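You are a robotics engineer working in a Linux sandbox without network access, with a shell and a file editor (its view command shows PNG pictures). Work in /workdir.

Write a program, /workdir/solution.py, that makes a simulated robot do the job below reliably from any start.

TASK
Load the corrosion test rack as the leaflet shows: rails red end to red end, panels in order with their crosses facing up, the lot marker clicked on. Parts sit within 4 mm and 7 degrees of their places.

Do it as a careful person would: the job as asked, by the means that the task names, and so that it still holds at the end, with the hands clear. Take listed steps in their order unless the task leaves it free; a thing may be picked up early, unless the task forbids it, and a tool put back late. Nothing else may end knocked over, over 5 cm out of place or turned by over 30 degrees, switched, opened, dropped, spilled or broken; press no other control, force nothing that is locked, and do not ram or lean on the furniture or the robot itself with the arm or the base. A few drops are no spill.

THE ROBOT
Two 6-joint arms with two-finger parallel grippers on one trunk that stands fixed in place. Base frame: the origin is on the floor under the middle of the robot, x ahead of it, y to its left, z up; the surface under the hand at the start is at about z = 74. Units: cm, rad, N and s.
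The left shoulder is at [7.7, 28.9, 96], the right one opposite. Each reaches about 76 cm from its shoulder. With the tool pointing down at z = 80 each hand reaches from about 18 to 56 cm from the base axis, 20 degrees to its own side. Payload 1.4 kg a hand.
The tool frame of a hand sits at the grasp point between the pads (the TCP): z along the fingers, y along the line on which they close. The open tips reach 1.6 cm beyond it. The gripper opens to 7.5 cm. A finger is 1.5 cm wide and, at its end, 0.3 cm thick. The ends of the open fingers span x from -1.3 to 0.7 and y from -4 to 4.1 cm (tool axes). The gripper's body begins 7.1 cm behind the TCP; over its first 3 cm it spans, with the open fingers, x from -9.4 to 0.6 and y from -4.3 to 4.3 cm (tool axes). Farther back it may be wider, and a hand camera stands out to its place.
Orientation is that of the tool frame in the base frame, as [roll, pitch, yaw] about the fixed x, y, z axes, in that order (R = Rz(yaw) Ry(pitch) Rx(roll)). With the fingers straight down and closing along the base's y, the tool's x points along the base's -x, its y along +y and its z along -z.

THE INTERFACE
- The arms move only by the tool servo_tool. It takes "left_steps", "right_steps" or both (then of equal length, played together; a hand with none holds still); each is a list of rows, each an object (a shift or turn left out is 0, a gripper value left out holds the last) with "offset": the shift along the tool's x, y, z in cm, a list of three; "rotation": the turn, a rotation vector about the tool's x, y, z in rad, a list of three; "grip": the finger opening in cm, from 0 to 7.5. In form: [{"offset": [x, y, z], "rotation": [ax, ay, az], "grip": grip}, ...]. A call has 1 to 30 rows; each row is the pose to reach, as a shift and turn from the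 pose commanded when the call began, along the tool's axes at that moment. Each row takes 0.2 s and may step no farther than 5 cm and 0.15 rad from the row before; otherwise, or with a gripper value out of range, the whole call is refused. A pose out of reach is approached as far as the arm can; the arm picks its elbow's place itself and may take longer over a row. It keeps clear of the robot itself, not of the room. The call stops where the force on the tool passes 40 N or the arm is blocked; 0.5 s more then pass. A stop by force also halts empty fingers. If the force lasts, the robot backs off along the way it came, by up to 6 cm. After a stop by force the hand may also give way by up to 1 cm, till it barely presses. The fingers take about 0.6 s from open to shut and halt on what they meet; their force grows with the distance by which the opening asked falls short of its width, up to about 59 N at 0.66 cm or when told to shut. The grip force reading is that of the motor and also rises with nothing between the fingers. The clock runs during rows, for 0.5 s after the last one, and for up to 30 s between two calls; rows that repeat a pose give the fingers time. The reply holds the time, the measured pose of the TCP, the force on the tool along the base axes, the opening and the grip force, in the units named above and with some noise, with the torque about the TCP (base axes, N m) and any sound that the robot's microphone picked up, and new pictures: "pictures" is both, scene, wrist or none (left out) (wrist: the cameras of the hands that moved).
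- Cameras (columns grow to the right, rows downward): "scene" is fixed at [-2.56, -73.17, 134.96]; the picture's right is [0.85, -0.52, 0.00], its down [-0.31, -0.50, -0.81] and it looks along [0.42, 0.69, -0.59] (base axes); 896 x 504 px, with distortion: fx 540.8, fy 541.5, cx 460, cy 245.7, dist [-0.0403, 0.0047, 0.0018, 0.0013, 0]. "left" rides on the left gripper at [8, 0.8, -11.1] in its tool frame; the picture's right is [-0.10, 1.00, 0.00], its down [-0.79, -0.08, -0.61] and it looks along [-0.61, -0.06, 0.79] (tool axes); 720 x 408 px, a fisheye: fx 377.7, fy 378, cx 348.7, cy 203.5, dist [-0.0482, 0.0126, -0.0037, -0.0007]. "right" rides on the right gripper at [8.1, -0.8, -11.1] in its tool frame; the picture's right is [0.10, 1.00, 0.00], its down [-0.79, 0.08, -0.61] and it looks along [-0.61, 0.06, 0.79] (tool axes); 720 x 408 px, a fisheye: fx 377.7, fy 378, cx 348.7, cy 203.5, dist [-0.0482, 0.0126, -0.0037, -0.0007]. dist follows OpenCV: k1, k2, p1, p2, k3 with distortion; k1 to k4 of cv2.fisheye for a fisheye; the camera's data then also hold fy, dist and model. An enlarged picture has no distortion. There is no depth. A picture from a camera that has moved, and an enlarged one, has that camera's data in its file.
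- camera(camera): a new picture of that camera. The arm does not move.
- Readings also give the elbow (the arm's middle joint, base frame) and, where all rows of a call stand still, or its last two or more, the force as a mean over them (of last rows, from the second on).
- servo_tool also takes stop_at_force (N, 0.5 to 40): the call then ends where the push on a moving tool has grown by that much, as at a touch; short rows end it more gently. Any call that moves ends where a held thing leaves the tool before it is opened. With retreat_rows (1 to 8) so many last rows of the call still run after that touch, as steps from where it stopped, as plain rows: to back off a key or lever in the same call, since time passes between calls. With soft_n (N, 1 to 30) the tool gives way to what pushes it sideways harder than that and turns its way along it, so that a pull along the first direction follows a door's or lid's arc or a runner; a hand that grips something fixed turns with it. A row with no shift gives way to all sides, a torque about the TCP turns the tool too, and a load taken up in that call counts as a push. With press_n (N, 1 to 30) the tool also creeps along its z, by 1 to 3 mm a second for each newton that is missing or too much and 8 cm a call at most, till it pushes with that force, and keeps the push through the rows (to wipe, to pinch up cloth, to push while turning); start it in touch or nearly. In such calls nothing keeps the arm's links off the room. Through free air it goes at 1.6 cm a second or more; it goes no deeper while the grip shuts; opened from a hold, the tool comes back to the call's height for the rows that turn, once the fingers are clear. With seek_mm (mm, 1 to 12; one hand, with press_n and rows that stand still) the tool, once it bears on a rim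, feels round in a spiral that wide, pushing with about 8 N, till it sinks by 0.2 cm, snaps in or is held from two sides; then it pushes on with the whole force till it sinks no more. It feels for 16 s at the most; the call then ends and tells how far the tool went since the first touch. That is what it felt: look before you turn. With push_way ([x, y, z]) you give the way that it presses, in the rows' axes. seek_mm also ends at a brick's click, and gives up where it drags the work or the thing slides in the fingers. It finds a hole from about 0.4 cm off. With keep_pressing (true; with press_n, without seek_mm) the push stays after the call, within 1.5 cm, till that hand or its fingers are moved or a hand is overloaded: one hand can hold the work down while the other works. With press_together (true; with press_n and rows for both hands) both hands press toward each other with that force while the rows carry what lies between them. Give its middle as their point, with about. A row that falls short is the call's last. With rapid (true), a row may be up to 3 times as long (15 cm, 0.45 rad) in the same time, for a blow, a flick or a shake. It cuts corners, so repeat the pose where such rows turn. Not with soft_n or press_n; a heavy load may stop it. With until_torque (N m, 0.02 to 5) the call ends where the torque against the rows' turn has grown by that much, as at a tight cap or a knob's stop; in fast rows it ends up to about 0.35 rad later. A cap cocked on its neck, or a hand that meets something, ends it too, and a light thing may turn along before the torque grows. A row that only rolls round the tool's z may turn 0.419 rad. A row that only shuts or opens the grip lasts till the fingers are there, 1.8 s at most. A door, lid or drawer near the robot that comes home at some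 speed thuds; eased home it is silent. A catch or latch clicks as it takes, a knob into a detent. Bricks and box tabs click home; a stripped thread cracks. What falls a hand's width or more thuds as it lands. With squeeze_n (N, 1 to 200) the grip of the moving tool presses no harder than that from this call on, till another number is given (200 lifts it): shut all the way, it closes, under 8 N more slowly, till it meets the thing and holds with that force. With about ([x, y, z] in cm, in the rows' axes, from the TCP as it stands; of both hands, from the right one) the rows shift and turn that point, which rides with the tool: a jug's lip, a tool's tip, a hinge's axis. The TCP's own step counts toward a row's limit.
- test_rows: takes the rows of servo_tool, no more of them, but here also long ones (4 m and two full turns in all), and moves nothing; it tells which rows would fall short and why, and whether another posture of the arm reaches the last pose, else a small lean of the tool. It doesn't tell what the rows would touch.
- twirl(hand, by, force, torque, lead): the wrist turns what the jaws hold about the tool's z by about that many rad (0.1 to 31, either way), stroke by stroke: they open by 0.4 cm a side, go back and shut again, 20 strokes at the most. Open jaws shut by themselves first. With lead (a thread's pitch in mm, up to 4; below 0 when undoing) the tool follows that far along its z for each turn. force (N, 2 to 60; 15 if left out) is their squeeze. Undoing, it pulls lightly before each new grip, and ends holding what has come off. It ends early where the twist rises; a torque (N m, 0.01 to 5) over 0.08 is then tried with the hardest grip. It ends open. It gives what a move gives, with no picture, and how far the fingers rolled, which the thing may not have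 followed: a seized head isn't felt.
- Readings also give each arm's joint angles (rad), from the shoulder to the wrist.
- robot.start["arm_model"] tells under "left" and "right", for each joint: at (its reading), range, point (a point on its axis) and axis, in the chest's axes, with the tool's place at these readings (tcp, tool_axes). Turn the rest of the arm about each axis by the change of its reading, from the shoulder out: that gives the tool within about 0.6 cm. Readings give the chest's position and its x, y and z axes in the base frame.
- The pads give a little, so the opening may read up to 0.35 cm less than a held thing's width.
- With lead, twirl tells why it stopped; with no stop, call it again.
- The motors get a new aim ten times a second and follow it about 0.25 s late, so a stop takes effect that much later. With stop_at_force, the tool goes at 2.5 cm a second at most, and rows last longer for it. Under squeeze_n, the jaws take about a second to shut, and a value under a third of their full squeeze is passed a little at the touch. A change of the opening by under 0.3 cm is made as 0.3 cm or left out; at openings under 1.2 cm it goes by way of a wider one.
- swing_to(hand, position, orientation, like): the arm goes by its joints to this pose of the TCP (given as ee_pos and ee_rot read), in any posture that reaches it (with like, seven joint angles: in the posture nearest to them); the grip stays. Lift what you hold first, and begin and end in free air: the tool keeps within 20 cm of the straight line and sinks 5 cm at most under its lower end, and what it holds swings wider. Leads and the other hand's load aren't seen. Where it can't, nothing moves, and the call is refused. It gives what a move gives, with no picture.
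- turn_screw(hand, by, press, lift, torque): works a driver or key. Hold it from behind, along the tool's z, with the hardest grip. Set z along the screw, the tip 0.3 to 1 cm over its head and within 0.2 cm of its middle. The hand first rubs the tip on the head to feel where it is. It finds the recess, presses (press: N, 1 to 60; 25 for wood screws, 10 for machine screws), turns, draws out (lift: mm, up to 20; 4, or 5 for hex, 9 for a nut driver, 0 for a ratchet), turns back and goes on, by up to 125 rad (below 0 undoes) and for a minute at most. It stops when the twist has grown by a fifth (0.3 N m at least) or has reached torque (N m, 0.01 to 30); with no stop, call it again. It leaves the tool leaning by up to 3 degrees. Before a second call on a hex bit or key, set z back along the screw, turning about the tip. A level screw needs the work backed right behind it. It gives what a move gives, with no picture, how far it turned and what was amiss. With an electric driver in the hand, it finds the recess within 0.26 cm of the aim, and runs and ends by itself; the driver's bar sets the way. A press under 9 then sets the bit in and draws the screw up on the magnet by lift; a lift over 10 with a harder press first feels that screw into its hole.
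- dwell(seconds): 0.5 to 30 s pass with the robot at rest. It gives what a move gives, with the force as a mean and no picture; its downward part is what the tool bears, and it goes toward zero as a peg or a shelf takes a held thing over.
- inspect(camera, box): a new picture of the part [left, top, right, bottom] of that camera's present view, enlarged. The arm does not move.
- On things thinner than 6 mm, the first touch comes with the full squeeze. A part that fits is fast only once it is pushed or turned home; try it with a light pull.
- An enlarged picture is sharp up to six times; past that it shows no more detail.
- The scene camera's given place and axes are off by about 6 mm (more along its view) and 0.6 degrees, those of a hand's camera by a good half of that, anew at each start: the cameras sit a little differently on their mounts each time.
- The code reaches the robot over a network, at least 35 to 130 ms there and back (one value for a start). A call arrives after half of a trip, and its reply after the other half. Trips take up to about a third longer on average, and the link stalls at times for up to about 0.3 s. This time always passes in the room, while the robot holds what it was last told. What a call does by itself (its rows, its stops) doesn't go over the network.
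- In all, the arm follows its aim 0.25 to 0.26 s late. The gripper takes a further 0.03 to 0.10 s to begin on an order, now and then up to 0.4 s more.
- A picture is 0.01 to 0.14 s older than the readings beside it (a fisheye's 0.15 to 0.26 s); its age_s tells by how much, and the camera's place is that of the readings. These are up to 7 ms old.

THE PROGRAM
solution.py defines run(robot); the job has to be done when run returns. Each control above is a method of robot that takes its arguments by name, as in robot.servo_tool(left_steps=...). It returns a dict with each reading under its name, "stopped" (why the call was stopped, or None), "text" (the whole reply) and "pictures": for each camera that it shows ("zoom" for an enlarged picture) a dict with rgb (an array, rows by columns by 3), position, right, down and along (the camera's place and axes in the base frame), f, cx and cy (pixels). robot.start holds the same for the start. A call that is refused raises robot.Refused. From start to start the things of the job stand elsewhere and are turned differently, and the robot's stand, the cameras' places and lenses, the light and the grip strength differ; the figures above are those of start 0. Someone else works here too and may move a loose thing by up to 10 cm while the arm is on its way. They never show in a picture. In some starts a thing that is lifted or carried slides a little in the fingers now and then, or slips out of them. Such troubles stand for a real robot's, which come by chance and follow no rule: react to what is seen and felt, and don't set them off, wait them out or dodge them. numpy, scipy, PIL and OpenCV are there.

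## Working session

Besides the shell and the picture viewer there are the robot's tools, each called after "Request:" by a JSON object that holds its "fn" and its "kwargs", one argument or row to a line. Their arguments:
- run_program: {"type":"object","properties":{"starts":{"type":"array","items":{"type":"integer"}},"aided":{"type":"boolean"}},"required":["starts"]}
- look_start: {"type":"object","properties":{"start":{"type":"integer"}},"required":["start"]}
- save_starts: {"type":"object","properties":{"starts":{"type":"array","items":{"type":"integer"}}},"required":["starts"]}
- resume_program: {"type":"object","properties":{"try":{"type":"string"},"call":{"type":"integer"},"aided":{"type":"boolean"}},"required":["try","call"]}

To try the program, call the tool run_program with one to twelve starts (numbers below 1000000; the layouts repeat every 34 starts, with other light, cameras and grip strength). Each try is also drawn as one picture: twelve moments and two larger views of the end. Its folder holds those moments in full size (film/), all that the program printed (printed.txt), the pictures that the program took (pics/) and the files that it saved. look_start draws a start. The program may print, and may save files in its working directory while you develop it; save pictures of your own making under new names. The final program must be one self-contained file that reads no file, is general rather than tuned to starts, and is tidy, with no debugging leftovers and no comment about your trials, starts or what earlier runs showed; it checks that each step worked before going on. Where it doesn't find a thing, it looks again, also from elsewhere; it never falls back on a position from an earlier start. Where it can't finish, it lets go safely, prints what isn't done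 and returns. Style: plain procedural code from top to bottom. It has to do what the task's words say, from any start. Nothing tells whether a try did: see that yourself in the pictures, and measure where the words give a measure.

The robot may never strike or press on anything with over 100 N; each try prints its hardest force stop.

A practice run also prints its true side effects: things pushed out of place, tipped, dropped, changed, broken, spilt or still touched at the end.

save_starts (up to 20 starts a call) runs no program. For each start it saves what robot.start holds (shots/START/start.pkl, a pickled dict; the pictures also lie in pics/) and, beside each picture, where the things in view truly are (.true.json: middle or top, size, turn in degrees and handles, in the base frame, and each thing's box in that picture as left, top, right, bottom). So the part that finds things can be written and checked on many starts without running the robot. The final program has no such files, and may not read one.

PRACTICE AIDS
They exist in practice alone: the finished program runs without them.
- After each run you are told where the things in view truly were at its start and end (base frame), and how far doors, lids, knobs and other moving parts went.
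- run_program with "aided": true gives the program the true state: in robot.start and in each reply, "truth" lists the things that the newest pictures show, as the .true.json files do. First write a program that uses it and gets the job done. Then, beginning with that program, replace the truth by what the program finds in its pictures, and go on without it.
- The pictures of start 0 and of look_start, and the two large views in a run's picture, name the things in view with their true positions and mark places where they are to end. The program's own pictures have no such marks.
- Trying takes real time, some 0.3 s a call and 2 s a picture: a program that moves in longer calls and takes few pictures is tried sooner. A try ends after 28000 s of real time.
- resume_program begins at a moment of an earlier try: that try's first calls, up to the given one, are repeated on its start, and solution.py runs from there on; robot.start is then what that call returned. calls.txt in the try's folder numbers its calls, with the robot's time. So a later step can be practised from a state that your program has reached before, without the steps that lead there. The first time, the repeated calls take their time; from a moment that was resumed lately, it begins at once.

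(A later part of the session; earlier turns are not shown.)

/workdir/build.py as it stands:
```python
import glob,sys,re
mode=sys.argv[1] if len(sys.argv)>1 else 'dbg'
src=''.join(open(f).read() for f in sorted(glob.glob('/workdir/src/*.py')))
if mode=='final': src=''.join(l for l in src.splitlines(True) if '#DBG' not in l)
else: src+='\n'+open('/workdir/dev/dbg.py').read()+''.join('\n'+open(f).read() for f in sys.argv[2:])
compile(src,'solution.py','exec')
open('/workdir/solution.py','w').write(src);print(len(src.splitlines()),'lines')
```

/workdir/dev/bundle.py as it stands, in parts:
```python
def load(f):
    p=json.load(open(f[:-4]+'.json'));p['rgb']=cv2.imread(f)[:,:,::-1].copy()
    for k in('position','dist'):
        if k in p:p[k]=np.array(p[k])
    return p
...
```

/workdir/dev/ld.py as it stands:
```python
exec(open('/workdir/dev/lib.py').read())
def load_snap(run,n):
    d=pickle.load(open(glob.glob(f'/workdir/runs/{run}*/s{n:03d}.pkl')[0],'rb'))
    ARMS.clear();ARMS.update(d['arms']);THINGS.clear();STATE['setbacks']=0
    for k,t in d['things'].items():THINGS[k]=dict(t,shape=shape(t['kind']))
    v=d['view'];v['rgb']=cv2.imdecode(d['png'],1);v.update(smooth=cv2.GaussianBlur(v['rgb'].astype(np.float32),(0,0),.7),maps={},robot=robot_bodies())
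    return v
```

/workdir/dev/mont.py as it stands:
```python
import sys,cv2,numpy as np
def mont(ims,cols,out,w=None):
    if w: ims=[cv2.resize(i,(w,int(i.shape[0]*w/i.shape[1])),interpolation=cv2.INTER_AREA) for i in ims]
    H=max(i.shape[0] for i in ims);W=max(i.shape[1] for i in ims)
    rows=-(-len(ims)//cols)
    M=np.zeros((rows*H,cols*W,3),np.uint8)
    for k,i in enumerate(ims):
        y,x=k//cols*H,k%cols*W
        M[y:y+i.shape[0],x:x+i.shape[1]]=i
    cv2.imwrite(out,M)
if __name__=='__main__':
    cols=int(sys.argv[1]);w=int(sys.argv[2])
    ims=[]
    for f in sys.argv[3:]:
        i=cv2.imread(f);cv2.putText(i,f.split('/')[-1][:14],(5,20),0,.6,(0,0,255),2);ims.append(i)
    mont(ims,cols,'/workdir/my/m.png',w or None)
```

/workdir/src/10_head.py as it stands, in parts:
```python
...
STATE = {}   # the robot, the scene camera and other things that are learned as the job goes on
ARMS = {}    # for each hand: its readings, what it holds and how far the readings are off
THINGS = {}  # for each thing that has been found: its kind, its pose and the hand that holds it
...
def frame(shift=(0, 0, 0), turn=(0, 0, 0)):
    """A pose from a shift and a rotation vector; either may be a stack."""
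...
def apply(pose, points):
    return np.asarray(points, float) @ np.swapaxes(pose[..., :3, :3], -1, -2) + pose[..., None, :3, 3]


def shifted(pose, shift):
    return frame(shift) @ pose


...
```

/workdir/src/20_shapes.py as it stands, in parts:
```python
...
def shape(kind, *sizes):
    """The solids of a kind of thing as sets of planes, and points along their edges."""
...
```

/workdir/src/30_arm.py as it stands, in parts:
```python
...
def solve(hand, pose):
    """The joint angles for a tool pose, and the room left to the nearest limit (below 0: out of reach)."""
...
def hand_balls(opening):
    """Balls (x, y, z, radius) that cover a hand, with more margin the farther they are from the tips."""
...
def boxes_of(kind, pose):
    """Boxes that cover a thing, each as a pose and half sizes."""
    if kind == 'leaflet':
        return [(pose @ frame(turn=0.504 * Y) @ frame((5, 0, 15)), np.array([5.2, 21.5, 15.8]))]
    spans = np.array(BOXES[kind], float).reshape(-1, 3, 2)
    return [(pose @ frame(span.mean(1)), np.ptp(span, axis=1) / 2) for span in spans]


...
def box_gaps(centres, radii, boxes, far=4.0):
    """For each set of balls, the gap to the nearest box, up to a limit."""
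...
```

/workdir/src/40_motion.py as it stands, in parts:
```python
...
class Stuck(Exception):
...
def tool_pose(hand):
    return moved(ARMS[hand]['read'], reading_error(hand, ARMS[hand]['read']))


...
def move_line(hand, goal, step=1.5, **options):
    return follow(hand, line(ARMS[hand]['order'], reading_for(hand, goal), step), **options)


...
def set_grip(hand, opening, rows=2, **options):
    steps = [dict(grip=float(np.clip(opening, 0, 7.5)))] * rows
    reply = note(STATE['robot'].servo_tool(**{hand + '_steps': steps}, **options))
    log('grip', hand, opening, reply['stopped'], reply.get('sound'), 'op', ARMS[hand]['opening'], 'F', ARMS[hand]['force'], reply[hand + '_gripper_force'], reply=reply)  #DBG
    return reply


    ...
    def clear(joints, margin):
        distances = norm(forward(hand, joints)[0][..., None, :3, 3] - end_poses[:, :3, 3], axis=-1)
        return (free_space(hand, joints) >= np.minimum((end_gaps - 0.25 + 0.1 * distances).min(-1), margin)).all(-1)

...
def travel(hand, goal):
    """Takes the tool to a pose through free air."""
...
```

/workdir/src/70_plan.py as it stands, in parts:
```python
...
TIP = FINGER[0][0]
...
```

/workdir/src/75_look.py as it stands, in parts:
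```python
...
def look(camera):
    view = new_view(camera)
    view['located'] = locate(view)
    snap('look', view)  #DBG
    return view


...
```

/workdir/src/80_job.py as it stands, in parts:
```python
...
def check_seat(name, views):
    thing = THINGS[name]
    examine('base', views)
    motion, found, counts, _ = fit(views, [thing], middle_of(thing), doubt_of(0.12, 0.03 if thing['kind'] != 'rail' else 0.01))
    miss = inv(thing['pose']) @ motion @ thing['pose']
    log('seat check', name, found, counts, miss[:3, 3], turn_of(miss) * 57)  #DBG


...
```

View /workdir/my/m.png

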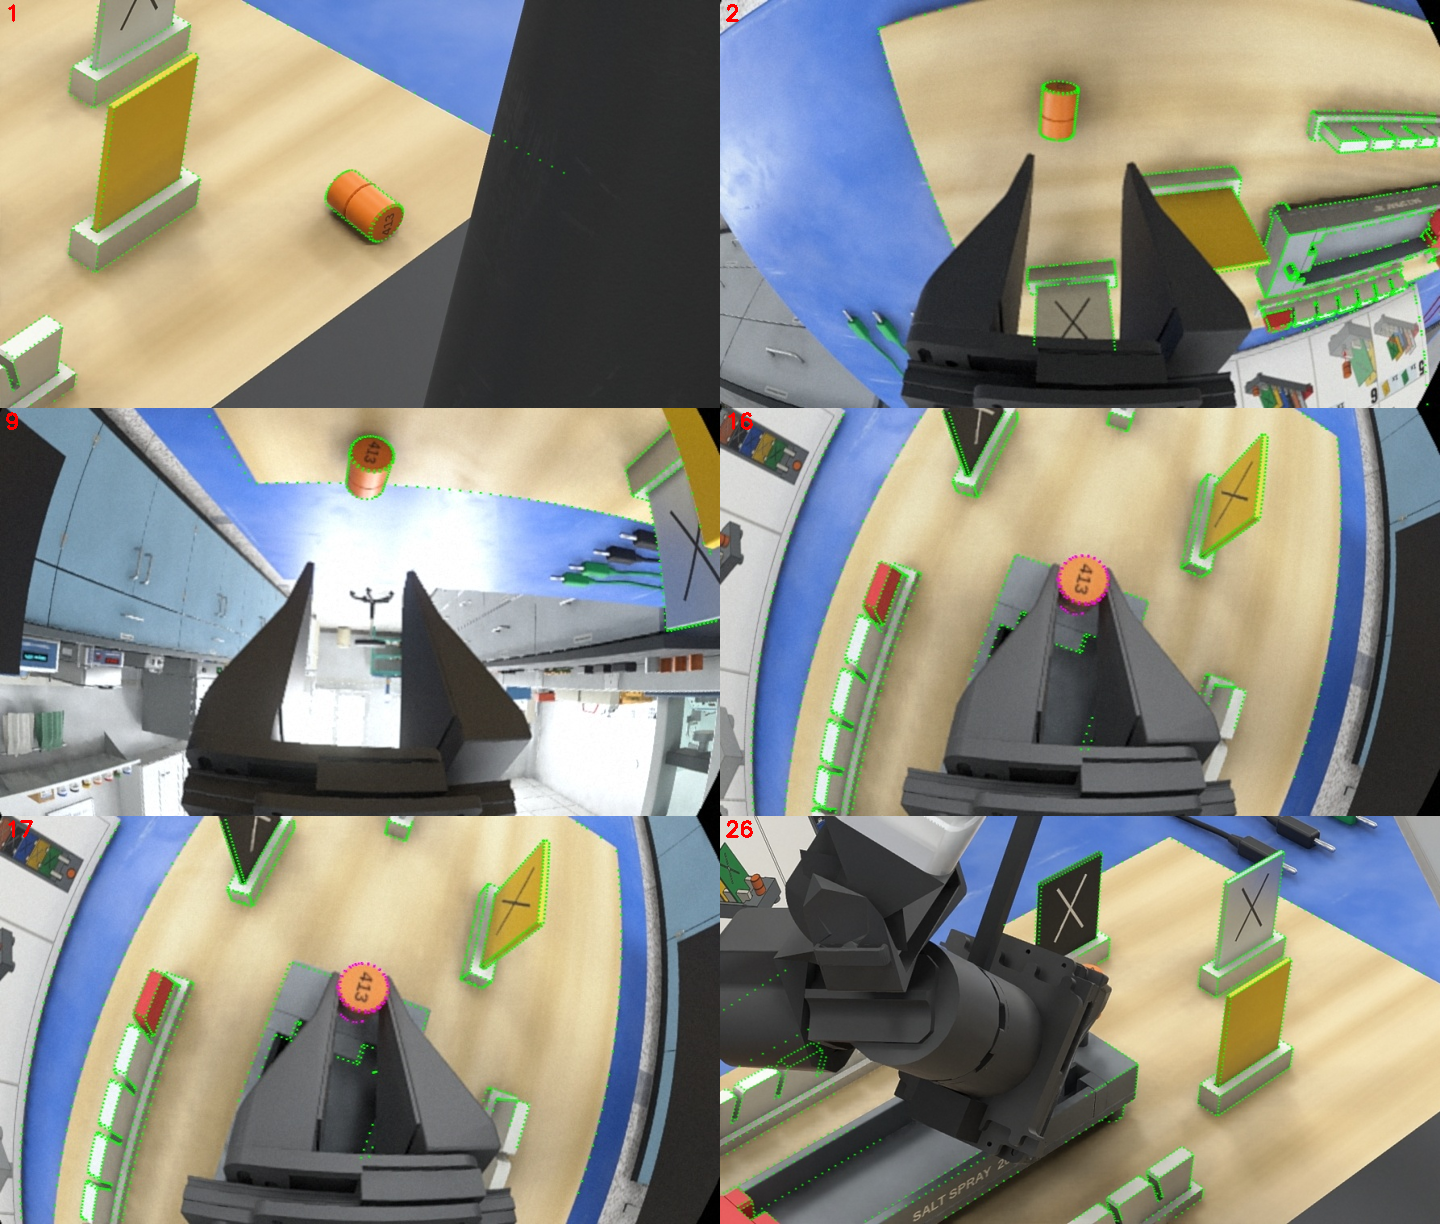

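```bash
cd /workdir; cat dev/lib.py | head -60; cat > dev/a1.py <<'E'
exec(open('/workdir/dev/ld.py').read())
for n in (17,23):
    v=load_snap('013_start4',n)
    tool=tool_pose('right');print(tool)
    b=hand_balls(1.7);c=apply(tool,b[:,:3])
    for name,t in THINGS.items():
        if not t['hand']:
            g=box_gaps(c[:,None].astype(np.float32),b[:,3][:,None],boxes_of(t['kind'],t['pose']))
            print(name,g.min(),b[g.argmin()],c[g.argmin()])
    base=THINGS['base']['pose']
    for y in (-3.275,-2.78,2.78,3.275):
        print(y,apply(inv(tool)@base,[(x,y,3.4) for x in (-2,0,2,4)]).tolist())
E
python3 dev/a1.py; python3 - <<'E'
import pickle
d=pickle.load(open('/workdir/shots/4/start.pkl','rb'))
print(d.keys()); print(d['text'][-1500:])
E
```

```text
import glob,json,pickle,sys,time,re
sys.path.insert(0,'/workdir/dev')
from mont import mont
for f in sorted(glob.glob('/workdir/src/*.py')): exec(compile(open(f).read(),f,'exec'))
np.set_printoptions(precision=2,suppress=True,linewidth=170)
def truth_list(s):
    T={}
    for c in ['scene','right','left']:
        for t in json.load(open(f'/workdir/shots/{s}/pics/000_{c}.true.json'))['things']: T[(t['name'],tuple(t['centre']))]=t
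    return list(T.values())
def truth_things(L):
    W={};rails=list(RAILS)
    def P(t,dz,extra=np.eye(4)): return frame(t['centre'],np.radians(t['yaw'])*Z)@extra@frame((0,0,-dz))
    for t in L:
        n=t['name']
        if 'rack base' in n: W['base']=('base',P(t,2.2,frame(turn=-np.radians(t['tilt'])*X)))
        elif 'rail' in n: W[rails.pop(0)]=('rail',P(t,1.5,frame(turn=np.radians(t['tilt'])*X)))
        elif 'test panel' in n: W[n.split()[0]]=('panel',P(t,3.7))
        elif 'marker' in n: W['marker']=('marker',P(t,0,frame(turn=-np.radians(t['tilt'])*X)@frame(turn=Z*np.pi/2)))
        elif 'leaflet' in n: W['leaflet']=('leaflet',frame((*t['centre'][:2],74),np.radians(t['yaw']+90)*Z)@frame((-9.65,0,0)))
    if all(p in W for p in PANELS):
        A=np.array([complex(*h) for h in PANEL_HOLDERS]);B=np.array([complex(*W[p][1][:2,3]) for p in PANELS])
        r=((B-B.mean())*np.conj(A-A.mean())).sum();r/=abs(r);c=B.mean()-r*A.mean()
        W['board']=('board',frame((c.real,c.imag,BOARD_Z),np.angle(r)*Z))
        if 'leaflet' not in W: W['leaflet']=('leaflet',W['board'][1]@frame((21,0,-1.2)))
    return {n:dict(kind=k,pose=p,hand=None) for n,(k,p) in W.items()}
def log(*a,**k): pass
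def setup(st):
    ARMS.clear();THINGS.clear()
    for h in HANDS: ARMS[h]=dict(normal=np.eye(22),sum=np.zeros(22),model=np.zeros(22),fix=np.eye(4),rest=np.zeros(6))
    note(st)
def load_truth(s):
    W=truth_things(truth_list(s))
    for t in W.values():t['shape']=shape(t['kind'])
    return W
def draw(v,movers=None,col=(0,255,0),scale=1):
    im=cv2.resize(v['rgb'][:,:,::-1],None,fx=scale,fy=scale,interpolation=cv2.INTER_CUBIC);p=visible_edges(v,movers or list(THINGS.values()))[0]
    for u in (project(v,p)+.5)*scale-.5: cv2.circle(im,(int(u[0]*16+.5),int(u[1]*16+.5)),14,col,-1,cv2.LINE_AA,4)
    return im
def loadpic(f):
    p=json.load(open(f[:-4]+'.json'));p['rgb']=cv2.imread(f)[:,:,::-1].copy();return p
[[  0.2   -0.96   0.2   38.46]
 [ -0.64  -0.28  -0.72 -30.43]
 [  0.74   0.01  -0.67  81.38]
 [  0.     0.     0.     1.  ]]
board 3.3874238967895507 [-8.   3.6 -8.4  2.1] [ 31.73 -20.32  81.09]
leaflet 4.0 [-0.66 -1.01  1.29  0.19] [ 39.56 -30.65  80.01]
zinc 4.0 [-0.66 -1.01  1.29  0.19] [ 39.56 -30.65  80.01]
copper 4.0 [-0.66 -1.01  1.29  0.19] [ 39.56 -30.65  80.01]
black 4.0 [-0.66 -1.01  1.29  0.19] [ 39.56 -30.65  80.01]
blue 4.0 [-0.66 -1.01  1.29  0.19] [ 39.56 -30.65  80.01]
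yellow 4.0 [-0.66 -1.01  1.29  0.19] [ 39.56 -30.65  80.01]
green 4.0 [-0.66 -1.01  1.29  0.19] [ 39.56 -30.65  80.01]
base 0.39321508407592765 [-8.  -1.2 -8.4  2.1] [ 36.34 -18.96  81.03]
first rail 1.605043077468872 [-8.   3.6 -8.4  2.1] [ 31.73 -20.32  81.09]
second rail 4.0 [-0.66 -1.01  1.29  0.19] [ 39.56 -30.65  80.01]
-3.275 [[-10.866049736311648, -0.5257290863428192, -7.9580019288377], [-9.58236025239955, 0.0021511853129307923, -6.518042301733476], [-8.298670768487451, 0.5300314569686808, -5.0780826746292504], [-7.0149812845753505, 1.0579117286244308, -3.6381230475250255]]
-2.78 [[-10.77411680162972, -1.0031321947702851, -7.86494491628861], [-9.490427317717621, -0.4752519231145351, -6.424985289184384], [-8.206737833805523, 0.0526283485412149, -4.98502566208016], [-6.923048349893423, 0.5805086201969649, -3.545066034975935]]
2.78 [[-9.741496363586252, -6.365478220743437, -6.819698472302863], [-8.457806879674152, -5.837597949087687, -5.379738845198639], [-7.174117395762054, -5.309717677431937, -3.9397792180944133], [-5.8904279118499545, -4.781837405776187, -2.499819590990189]]
3.275 [[-9.649563428904324, -6.842881329170903, -6.726641459753773], [-8.365873944992225, -6.315001057515153, -5.286681832649547], [-7.082184461080127, -5.787120785859403, -3.8467222055453227], [-5.798494977168027, -5.259240514203653, -2.406762578441098]]
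[[  0.19  -0.96   0.2   38.38]
 [ -0.64  -0.28  -0.72 -30.59]
 [  0.75   0.    -0.66  81.44]
 [  0.     0.     0.     1.  ]]
board 3.3470181465148925 [-8.   3.6 -8.4  2.1] [ 31.7  -20.45  81.06]
leaflet 4.0 [-0.66 -1.01  1.29  0.19] [ 39.49 -30.82  80.09]
zinc 4.0 [-0.66 -1.01  1.29  0.19] [ 39.49 -30.82  80.09]
copper 4.0 [-0.66 -1.01  1.29  0.19] [ 39.49 -30.82  80.09]
black 4.0 [-0.66 -1.01  1.29  0.19] [ 39.49 -30.82  80.09]
blue 4.0 [-0.66 -1.01  1.29  0.19] [ 39.49 -30.82  80.09]
yellow 4.0 [-0.66 -1.01  1.29  0.19] [ 39.49 -30.82  80.09]
green 4.0 [-0.66 -1.01  1.29  0.19] [ 39.49 -30.82  80.09]
base 0.40613903999328604 [-8.  -1.2 -8.4  2.1] [ 36.31 -19.12  81.03]
first rail 1.5606395244598388 [-8.   3.6 -8.4  2.1] [ 31.7  -20.45  81.06]
second rail 4.0 [-0.66 -1.01  1.29  0.19] [ 39.49 -30.82  80.09]
-3.275 [[-10.862640184983889, -0.5004034269216029, -7.958153345405942], [-9.585380966135057, 0.0305797966065553, -6.513623766547372], [-8.308121747286227, 0.5615630201347139, -5.069094187688803], [-7.030862528437397, 1.0925462436628726, -3.624564608830234]]
-2.78 [[-10.773524220693679, -0.9776320417756152, -7.86152936249721], [-9.496265001844849, -0.44664881824745706, -6.416999783638641], [-8.219005782996017, 0.08433440528070157, -4.9724702047800715], [-6.941746564147187, 0.6153176288088598, -3.5279406259215023]]
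2.78 [[-9.772544904625871, -6.338018099529771, -6.776217554471858], [-8.495285685777041, -5.807034876001612, -5.3316879756132876], [-7.218026466928211, -5.276051652473454, -3.8871583967547187], [-5.94076724807938, -4.745068428945296, -2.442628817896149]]
3.275 [[-9.683428940335663, -6.815246714383783, -6.6795935715631245], [-8.406169721486831, -6.284263490855625, -5.235063992704556], [-7.128910502638002, -5.753280267327467, -3.7905344138459864], [-5.851651283789171, -5.222297043799308, -2.346004834987417]]
dict_keys(['stopped', 'text', 'time', 'left_ee_pos', 'left_ee_rot', 'left_wrist_force', 'left_wrist_torque', 'left_opening', 'left_gripper_force', 'left_joint angles', 'left_elbow', 'right_ee_pos', 'right_ee_rot', 'right_wrist_force', 'right_wrist_torque', 'right_opening', 'right_gripper_force', 'right_joint angles', 'right_elbow', 'chest position', 'chest axes', 'pictures', 'arm_model'])
time: 0.0
left_ee_pos: [26.96, 4.57, 98.15]
left_ee_rot: [-3.142, 0.002, 3.138]
left_wrist_force: [-0.2, -0.6, -0.7]
left_wrist_torque: [-0.01, -0.01, -0.01]
left_opening: 7.49
left_gripper_force: 0.1
left_joint angles: [0.789, 0.337, 0.0, 1.426, 1.379, 1.573, 0.785]
left_elbow: [13.51, 22.41, 120.9]
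right_ee_pos: [30.96, -24.45, 98.15]
right_ee_rot: [3.138, 0.0, -3.14]
right_wrist_force: [-0.2, 0.0, -0.7]
right_wrist_torque: [-0.02, 0.01, 0.01]
right_opening: 7.49
right_gripper_force: 0.1
right_joint angles: [0.185, 0.101, 0.0, 1.712, 1.328, 1.567, 0.183]
right_elbow: [10.6, -29.11, 122.28]
chest position: [-0.01, 0.01, 95.99]
chest axes: [[1.0, -0.0002, 0.0], [0.0002, 1.0, 0.0], [0.0, 0.0, 1.0]]
```

```bash
cd /workdir; tail -22 runs/013_start2/calls.txt; grep -n -A200 'STEP marker place' runs/013_start2/log.txt | grep -v '^[0-9]*-[a-z]' | cut -c1-170 | grep -v 'locate\|match\|hold' | head -40; grep -rl 'click' runs/*/log.txt runs/*/printed.txt
```

```text
53 93.6 s camera
54 95.7 s servo_tool
55 95.8 s camera
56 96.1 s inspect
57 97.5 s servo_tool
58 98.5 s servo_tool
59 99.5 s servo_tool
60 99.7 s camera
61 101.3 s servo_tool
62 102.5 s servo_tool
63 103.7 s servo_tool
64 105.3 s servo_tool
65 106.9 s servo_tool
66 108.5 s servo_tool
67 110.5 s servo_tool
68 110.6 s camera
69 112.5 s servo_tool
70 114.1 s servo_tool
71 115.7 s servo_tool
72 115.8 s camera
73 122.6 s servo_tool
74 125.8 s servo_tool
146:  85.6 STEP marker place right 0.24 None 
147-  92.5   servo right 28  F [-0.9  0.6  3. ] op 1.69 lag [-0.02  0.11 -0.04  0.14  0.09 -0.3 ]
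148-  93.5   servo right 1  F [-0.6 -0.3  1. ] op 1.69 lag [-0.03  0.1  -0.05  0.11  0.18 -0.26]
150-  93.5  snap 14 look right cpu 21.18 wall 113.26
154-  93.5 stage 0 [-0.16  0.12  4.2 ] [-0.07 -0.37 -0.28] error 0.19
155-  95.7   servo right 5  F [-0.1  0.6  1.5] op 1.69 lag [-0.01  0.06  0.01 -0.22 -0.09  0.24]
157-  95.7  snap 15 look right cpu 21.5 wall 119.06
158-  95.7  zoom scene 0.68 [ 0.2  -0.07 -0.14]
159-  95.7  snap 16 zoom scene cpu 21.7 wall 120.68
163-  95.7 stage 1 [-0.02  0.05  1.19] [-0.14 -0.36  0.09] error 0.05
164-  97.5   servo right 1  F [0.6 1.  0. ] op 1.69 lag [-0.02  0.02  0.    0.2  -0.13 -0.01]
165-  98.5   servo right 1  F [-2.  -1.8  0.7] op 1.69 lag [ 0.04  0.03  0.01  0.14  0.08 -0.01]
166-  99.5   servo right 1  F [0.1 1.6 0.3] op 1.69 lag [ 0.08 -0.04 -0.02 -0.    0.19 -0.06]
168-  99.5  snap 17 look right cpu 22.08 wall 129.46
172-  99.5 stage 2 [ 0.03  0.03 -0.03] [-0.16  0.12  0.11] error 0.04
173- 101.3   servo right 2  F [-0.3  0.2  0.5] op 1.69 lag [ 0.06 -0.01  0.12  0.11 -0.06  0.08]
174- 102.5   servo right 2  F [-0.2 -0.4  1.6] op 1.69 lag [ 0.04  0.02  0.13 -0.06  0.08  0.25]
175- 103.7   servo right 2  F [-0.1 -0.3  3.2] op 1.69 lag [ 0.01 -0.06  0.2  -0.21  0.14  0.14]
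176- 105.3   servo right 4  F [-1.7 -0.8  6.3] op 1.69 lag [ 0.13 -0.25  0.61 -1.52 -0.49  0.12]
177- 105.3 PRESS time: 105.3
197- 106.9   servo right 4  F [-1.1  2.5  9. ] op 1.69 lag [ 0.22 -0.39  0.97 -2.83 -0.89  0.27]
198- 106.9 PRESS time: 106.9
218- 108.5   servo right 4  F [-1.   3.7 11.1] op 1.69 lag [ 0.3  -0.61  1.39 -4.05 -1.39  0.3 ]
219- 108.5 PRESS time: 108.5
239- 110.5   servo right 6  F [ 0.4  0.2 -1.8] op 1.69 lag [ 0.11 -0.32  0.2  -1.36 -0.67 -0.11]
241- 110.5  snap 18 look right cpu 22.45 wall 164.09
245- 110.5 inserted [-0.02  0.    0.16] [ 0.29 -1.35 -0.54]
246- 112.5 grip right 2.45 None None op 2.51 F [-0.1  0.3 -0.9] 0.1
247- 114.1   servo right 4  F [-0.4 -0.3 -1.5] op 2.51 lag [-0.03 -0.09 -0.14 -0.12  0.02 -0.03]
248- 115.7   servo right 4  F [-0.2  0.2 -1.6] op 2.51 lag [-0.04  0.04 -0.04 -0.    0.09  0.11]
250- 115.7  snap 19 look right cpu 22.78 wall 171.65
252- 115.7 seat check marker [0.68] [48] [0.02 0.   0.02] [-0.05  0.03 -0.  ]
253- 122.6   servo right 28  F [-0.7 -2.8  1.4] op 2.51 lag [-0.1  -0.06 -0.17 -0.06 -0.01 -0.01]
254- 125.8   servo right 12  F [ 1.7  2.9 -1.6] op 2.51 lag [-0.11 -0.04 -0.07 -0.11  0.31  0.1 ]
255- 125.8 THING board [ 42.1  -18.72  75.6 ] [0.  0.  0.7] False 0.0
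256- 125.8 THING leaflet [ 69.12 -10.63  87.27] [-0.21  0.14  4.51] False 0.0
257- 125.8 THING zinc [ 43.19 -45.7   78.95] [  -0.     -0.   -179.31] True [ 2.  0. -1.  0.]
258- 125.8 THING copper [49.62  0.38 78.95] [0.  0.  0.7] True [ 0. -2.  0. -2.]
259- 125.8 THING black [ 50.13 -37.66  78.95] [  -0.03    0.01 -178.92] True [ 2.  0. -1.  0.]
260- 125.8 THING blue [42.53  8.29 78.95] [  -0.     -0.   -179.31] True [ 4.    0.   -1.83  0.  ]
```

```bash
cd /workdir; cat > dev/rs.py <<'E'
def restore(robot, run, n):
    import glob
    d = _pk.load(open(glob.glob(f'/workdir/runs/{run}*/s{n:03d}.pkl')[0], 'rb'))
    ARMS.clear(); ARMS.update(d['arms']); THINGS.clear(); STATE.update(d.get('state', {})); STATE.update(robot=robot, setbacks=0)
    for k, t in d['things'].items(): THINGS[k] = dict(t, shape=shape(t['kind']))
E
cat > dev/x3.py <<'E'
def run(robot):
    restore(robot, '013_start2', 19)
    hand = 'right'
    m = THINGS['marker']['pose'][:3, 3]
    set_grip(hand, 0, 4)
    best = None
    for a in np.arange(24) * np.pi / 12:
        tool = frame(m + 1.3 * Z, a * Z) @ frame(turn=np.pi * Y) @ frame((0, 0, -TIP))
        room = solve(hand, tool)[1]
        if best is None or room > best[0]: best = (room, tool)
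    tool = best[1]
    travel(hand, shifted(tool, 3 * Z))
    look(hand)
    move_line(hand, shifted(tool, 0.6 * Z), 0.5, share=0.4)
    look(hand)
    move_line(hand, shifted(tool, 0.2 * Z), 0.5, share=0.4)
    look(hand)
    for depth in np.arange(0.3, 3, 0.3):
        r = move_line(hand, shifted(tool, -depth * Z), 0.15, share=0)
        print(depth, r['right_wrist_force'], r['right_ee_pos'], r.get('sound'), [k for k in r if k not in robot.start])
        if r['right_wrist_force'][2] > 30 or r['stopped']: break
    look(hand)
    move_line(hand, shifted(tool, 3 * Z), 0.5, share=0)
    check_seat('marker', [look(hand)])
E
python3 build.py dbg dev/rs.py dev/x3.py
```

```text
1827 lines
```

Request:
{"fn": "resume_program", "kwargs": {
  "try": "013_start2",
  "call": 72
}}

```text
start 2: the program ran to its end; ended at 139 s after 17 calls; force stops 0; side effects: none; picture: runs/014_start2/film.png
truly, at the start (base frame, cm): panel rack base middle [42.2, -19.2, 77.4], turned -89.0 degrees; slotted rail middle [32.7, -19.3, 76.7], turned -89.0 degrees; slotted rail middle [51.7, -19.2, 76.7], turned 91.0 degrees; zinc plated test panel middle [43.5, -46.2, 78.9], turned -179.0 degrees; copper plated test panel middle [50.0, -0.2, 78.9], turned 1.0 degrees; black oxide test panel middle [50.4, -38.2, 78.9], turned -179.0 degrees; blue painted test panel middle [43.0, 7.8, 78.9], turned -179.0 degrees; yellow painted test panel middle [36.4, -38.3, 78.9], turned 1.0 degrees; green painted test panel middle [36.0, -0.3, 78.9], turned -179.0 degrees; lot marker middle [28.5, -39.3, 76.1], turned 97.0 degrees; corrosion test kit board middle [40.2, -19.3, 75.3], turned -89.0 degrees; yellow banana plug middle [50.2, 32.0, 74.6], turned -90.0 degrees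; yellow banana plug middle [50.2, 28.0, 74.6], turned -90.0 degrees; red banana plug middle [50.2, 23.5, 74.6], turned -90.0 degrees; red banana plug middle [50.2, 19.5, 74.6], turned -90.0 degrees; leaflet middle [71.0, -10.9, 87.3], turned -85.0 degrees
truly, at the end (base frame, cm): panel rack base middle [42.3, -19.8, 77.4], turned -89.0 degrees; slotted rail middle [32.7, -19.3, 76.7], turned -89.0 degrees; slotted rail middle [51.7, -19.2, 76.7], turned 91.0 degrees; zinc plated test panel middle [43.5, -46.2, 78.9], turned -179.0 degrees; copper plated test panel middle [50.0, -0.2, 78.9], turned 1.0 degrees; black oxide test panel middle [50.4, -38.2, 78.9], turned -179.0 degrees; blue painted test panel middle [43.0, 7.8, 78.9], turned -179.0 degrees; yellow painted test panel middle [36.4, -38.3, 78.9], turned 1.0 degrees; green painted test panel middle [36.0, -0.3, 78.9], turned -179.0 degrees; lot marker middle [42.5, -31.2, 79.9], turned 108.0 degrees; corrosion test kit board middle [40.2, -19.3, 75.3], turned -89.0 degrees; black banana plug middle [50.2, -57.5, 74.6], turned -90.0 degrees; black banana plug middle [50.2, -61.5, 74.6], turned -90.0 degrees; leaflet middle [71.0, -10.9, 87.3], turned -85.0 degrees; green banana plug middle [50.2, -66.0, 74.6], turned -90.0 degrees; black test lead middle [65.6, -59.5, 74.3]
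0.3 [-3.3, 0.7, 9.2] [42.44, -31.17, 82.79] None ["right joints allow a turn about the tool's z of"]
0.6 [-0.8, 0.8, 13.8] [42.42, -31.17, 82.7] None ["right joints allow a turn about the tool's z of"]
0.8999999999999999 [0.1, 0.6, 18.4] [42.41, -31.19, 82.65] None ["right joints allow a turn about the tool's z of"]
1.2 [1.3, 2.2, 23.4] [42.37, -31.22, 82.53] None ["right joints allow a turn about the tool's z of", 'heard']
1.5 [-1.6, 2.3, 27.0] [42.22, -31.24, 82.38] None ["right joints allow a turn about the tool's z of"]
1.8 [-2.3, 4.6, 28.3] [42.07, -31.27, 82.12] None ["right joints allow a turn about the tool's z of"]
2.0999999999999996 [0.5, 4.9, 30.5] [42.0, -31.28, 81.97] None ["right joints allow a turn about the tool's z of"]
```

```bash
cd /workdir; cut -c1-220 runs/014_start2/log.txt | grep -v 'snap'
```

```text
 117.4 grip right 0 None None op 0.0 F [-0.3 -0.4  0.4] 38.5
 121.5   servo right 16  F [-0.4 -0.3  1.2] op 0.0 lag [ 0.04 -0.09  0.09 -0.16 -0.24  0.05]
 121.5  locate right 0.76 [ 0.02 -0.06  0.14 -0.15  0.02  0.07]
 123.9   servo right 6  F [ 0.  -0.9  1.9] op 0.0 lag [-0.08 -0.1   0.07 -0.28 -0.11  0.  ]
 123.9  locate right 0.77 [ 0.   -0.05 -0.02 -0.05 -0.01 -0.02]
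 125.2   servo right 1  F [ 0.2 -1.1  3.3] op 0.0 lag [-0.08 -0.11  0.01 -0.34 -0.12  0.09]
 125.2  locate right 0.76 [ 0.   -0.03  0.02  0.01 -0.05 -0.14]
 127.2   servo right 4  F [-3.3  0.7  9.2] op 0.0 lag [-0.07 -0.21  0.44 -0.45  0.04 -0.16]
 128.7   servo right 3  F [-0.8  0.8 13.8] op 0.0 lag [-0.09 -0.21  0.65 -0.98  0.06 -0.1 ]
 130.1   servo right 3  F [ 0.1  0.6 18.4] op 0.0 lag [-0.1  -0.22  0.9  -1.25  0.13 -0.1 ]
 132.9   servo right 3  F [-1.6  2.3 27. ] op 0.0 lag [-0.29 -0.27  1.23 -1.45  0.48 -0.16]
 134.3   servo right 3  F [-2.3  4.6 28.3] op 0.0 lag [-0.44 -0.3   1.27 -1.66  1.01 -0.17]
 135.7   servo right 3  F [ 0.5  4.9 30.5] op 0.0 lag [-0.51 -0.31  1.42 -1.75  0.92 -0.22]
 135.7  locate right 0.56 [ 0.45  0.24  0.65  0.43 -0.55  0.12]
 138.8   servo right 10  F [ 0.8  1.1 -1.6] op 0.0 lag [ 0.08 -0.1  -0.13 -0.15 -0.05 -0.21]
 138.8  locate right 0.75 [-0.44 -0.06 -0.66 -0.47  0.58  0.07]
 138.8   match base edges 0.69 0.7 308 colours 1.0 38 [-0.01 -0.03 -0.    0.    0.02  0.05]
 138.8 seat check marker [0.69] [93] [-0.    0.    0.03] [-0.2  -0.12 -0.05]
```

```bash
cd /workdir; grep TEXT runs/014_start2/log.txt | cut -c1-400; grep -h TEXT runs/*/log.txt | sed 's/.*TEXT//' | sed 's/[0-9.]\+/N/g' | sort | uniq -c | sort -rn | cut -c1-250 | head -20
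```

```text
 131.5   servo right 3  F [ 1.3  2.2 23.4] op 0.0 lag [-0.14 -0.25  1.08 -1.22  0.24 -0.1 ] TEXT heard: snap
    131  right joints allow a turn about the tool's z of: [N, -N]
     85  left joints allow a turn about the tool's z of: [N, -N]
     44  stops so far: N, the hardest at N N
      6  left joints allow a turn about the tool's z of: [N, -N] | stopped in row N (left hand): the force on the tool changed by as much as was asked; the commanded pose now lies on the row's line, as far along as the tool got
      4  stops so far: N, the hardest at N N | stopped in row N (right hand): the force on the tool passed its limit at N N (the readings are from after the stop); the commanded pose is now the measured one
      1  heard: snap
```

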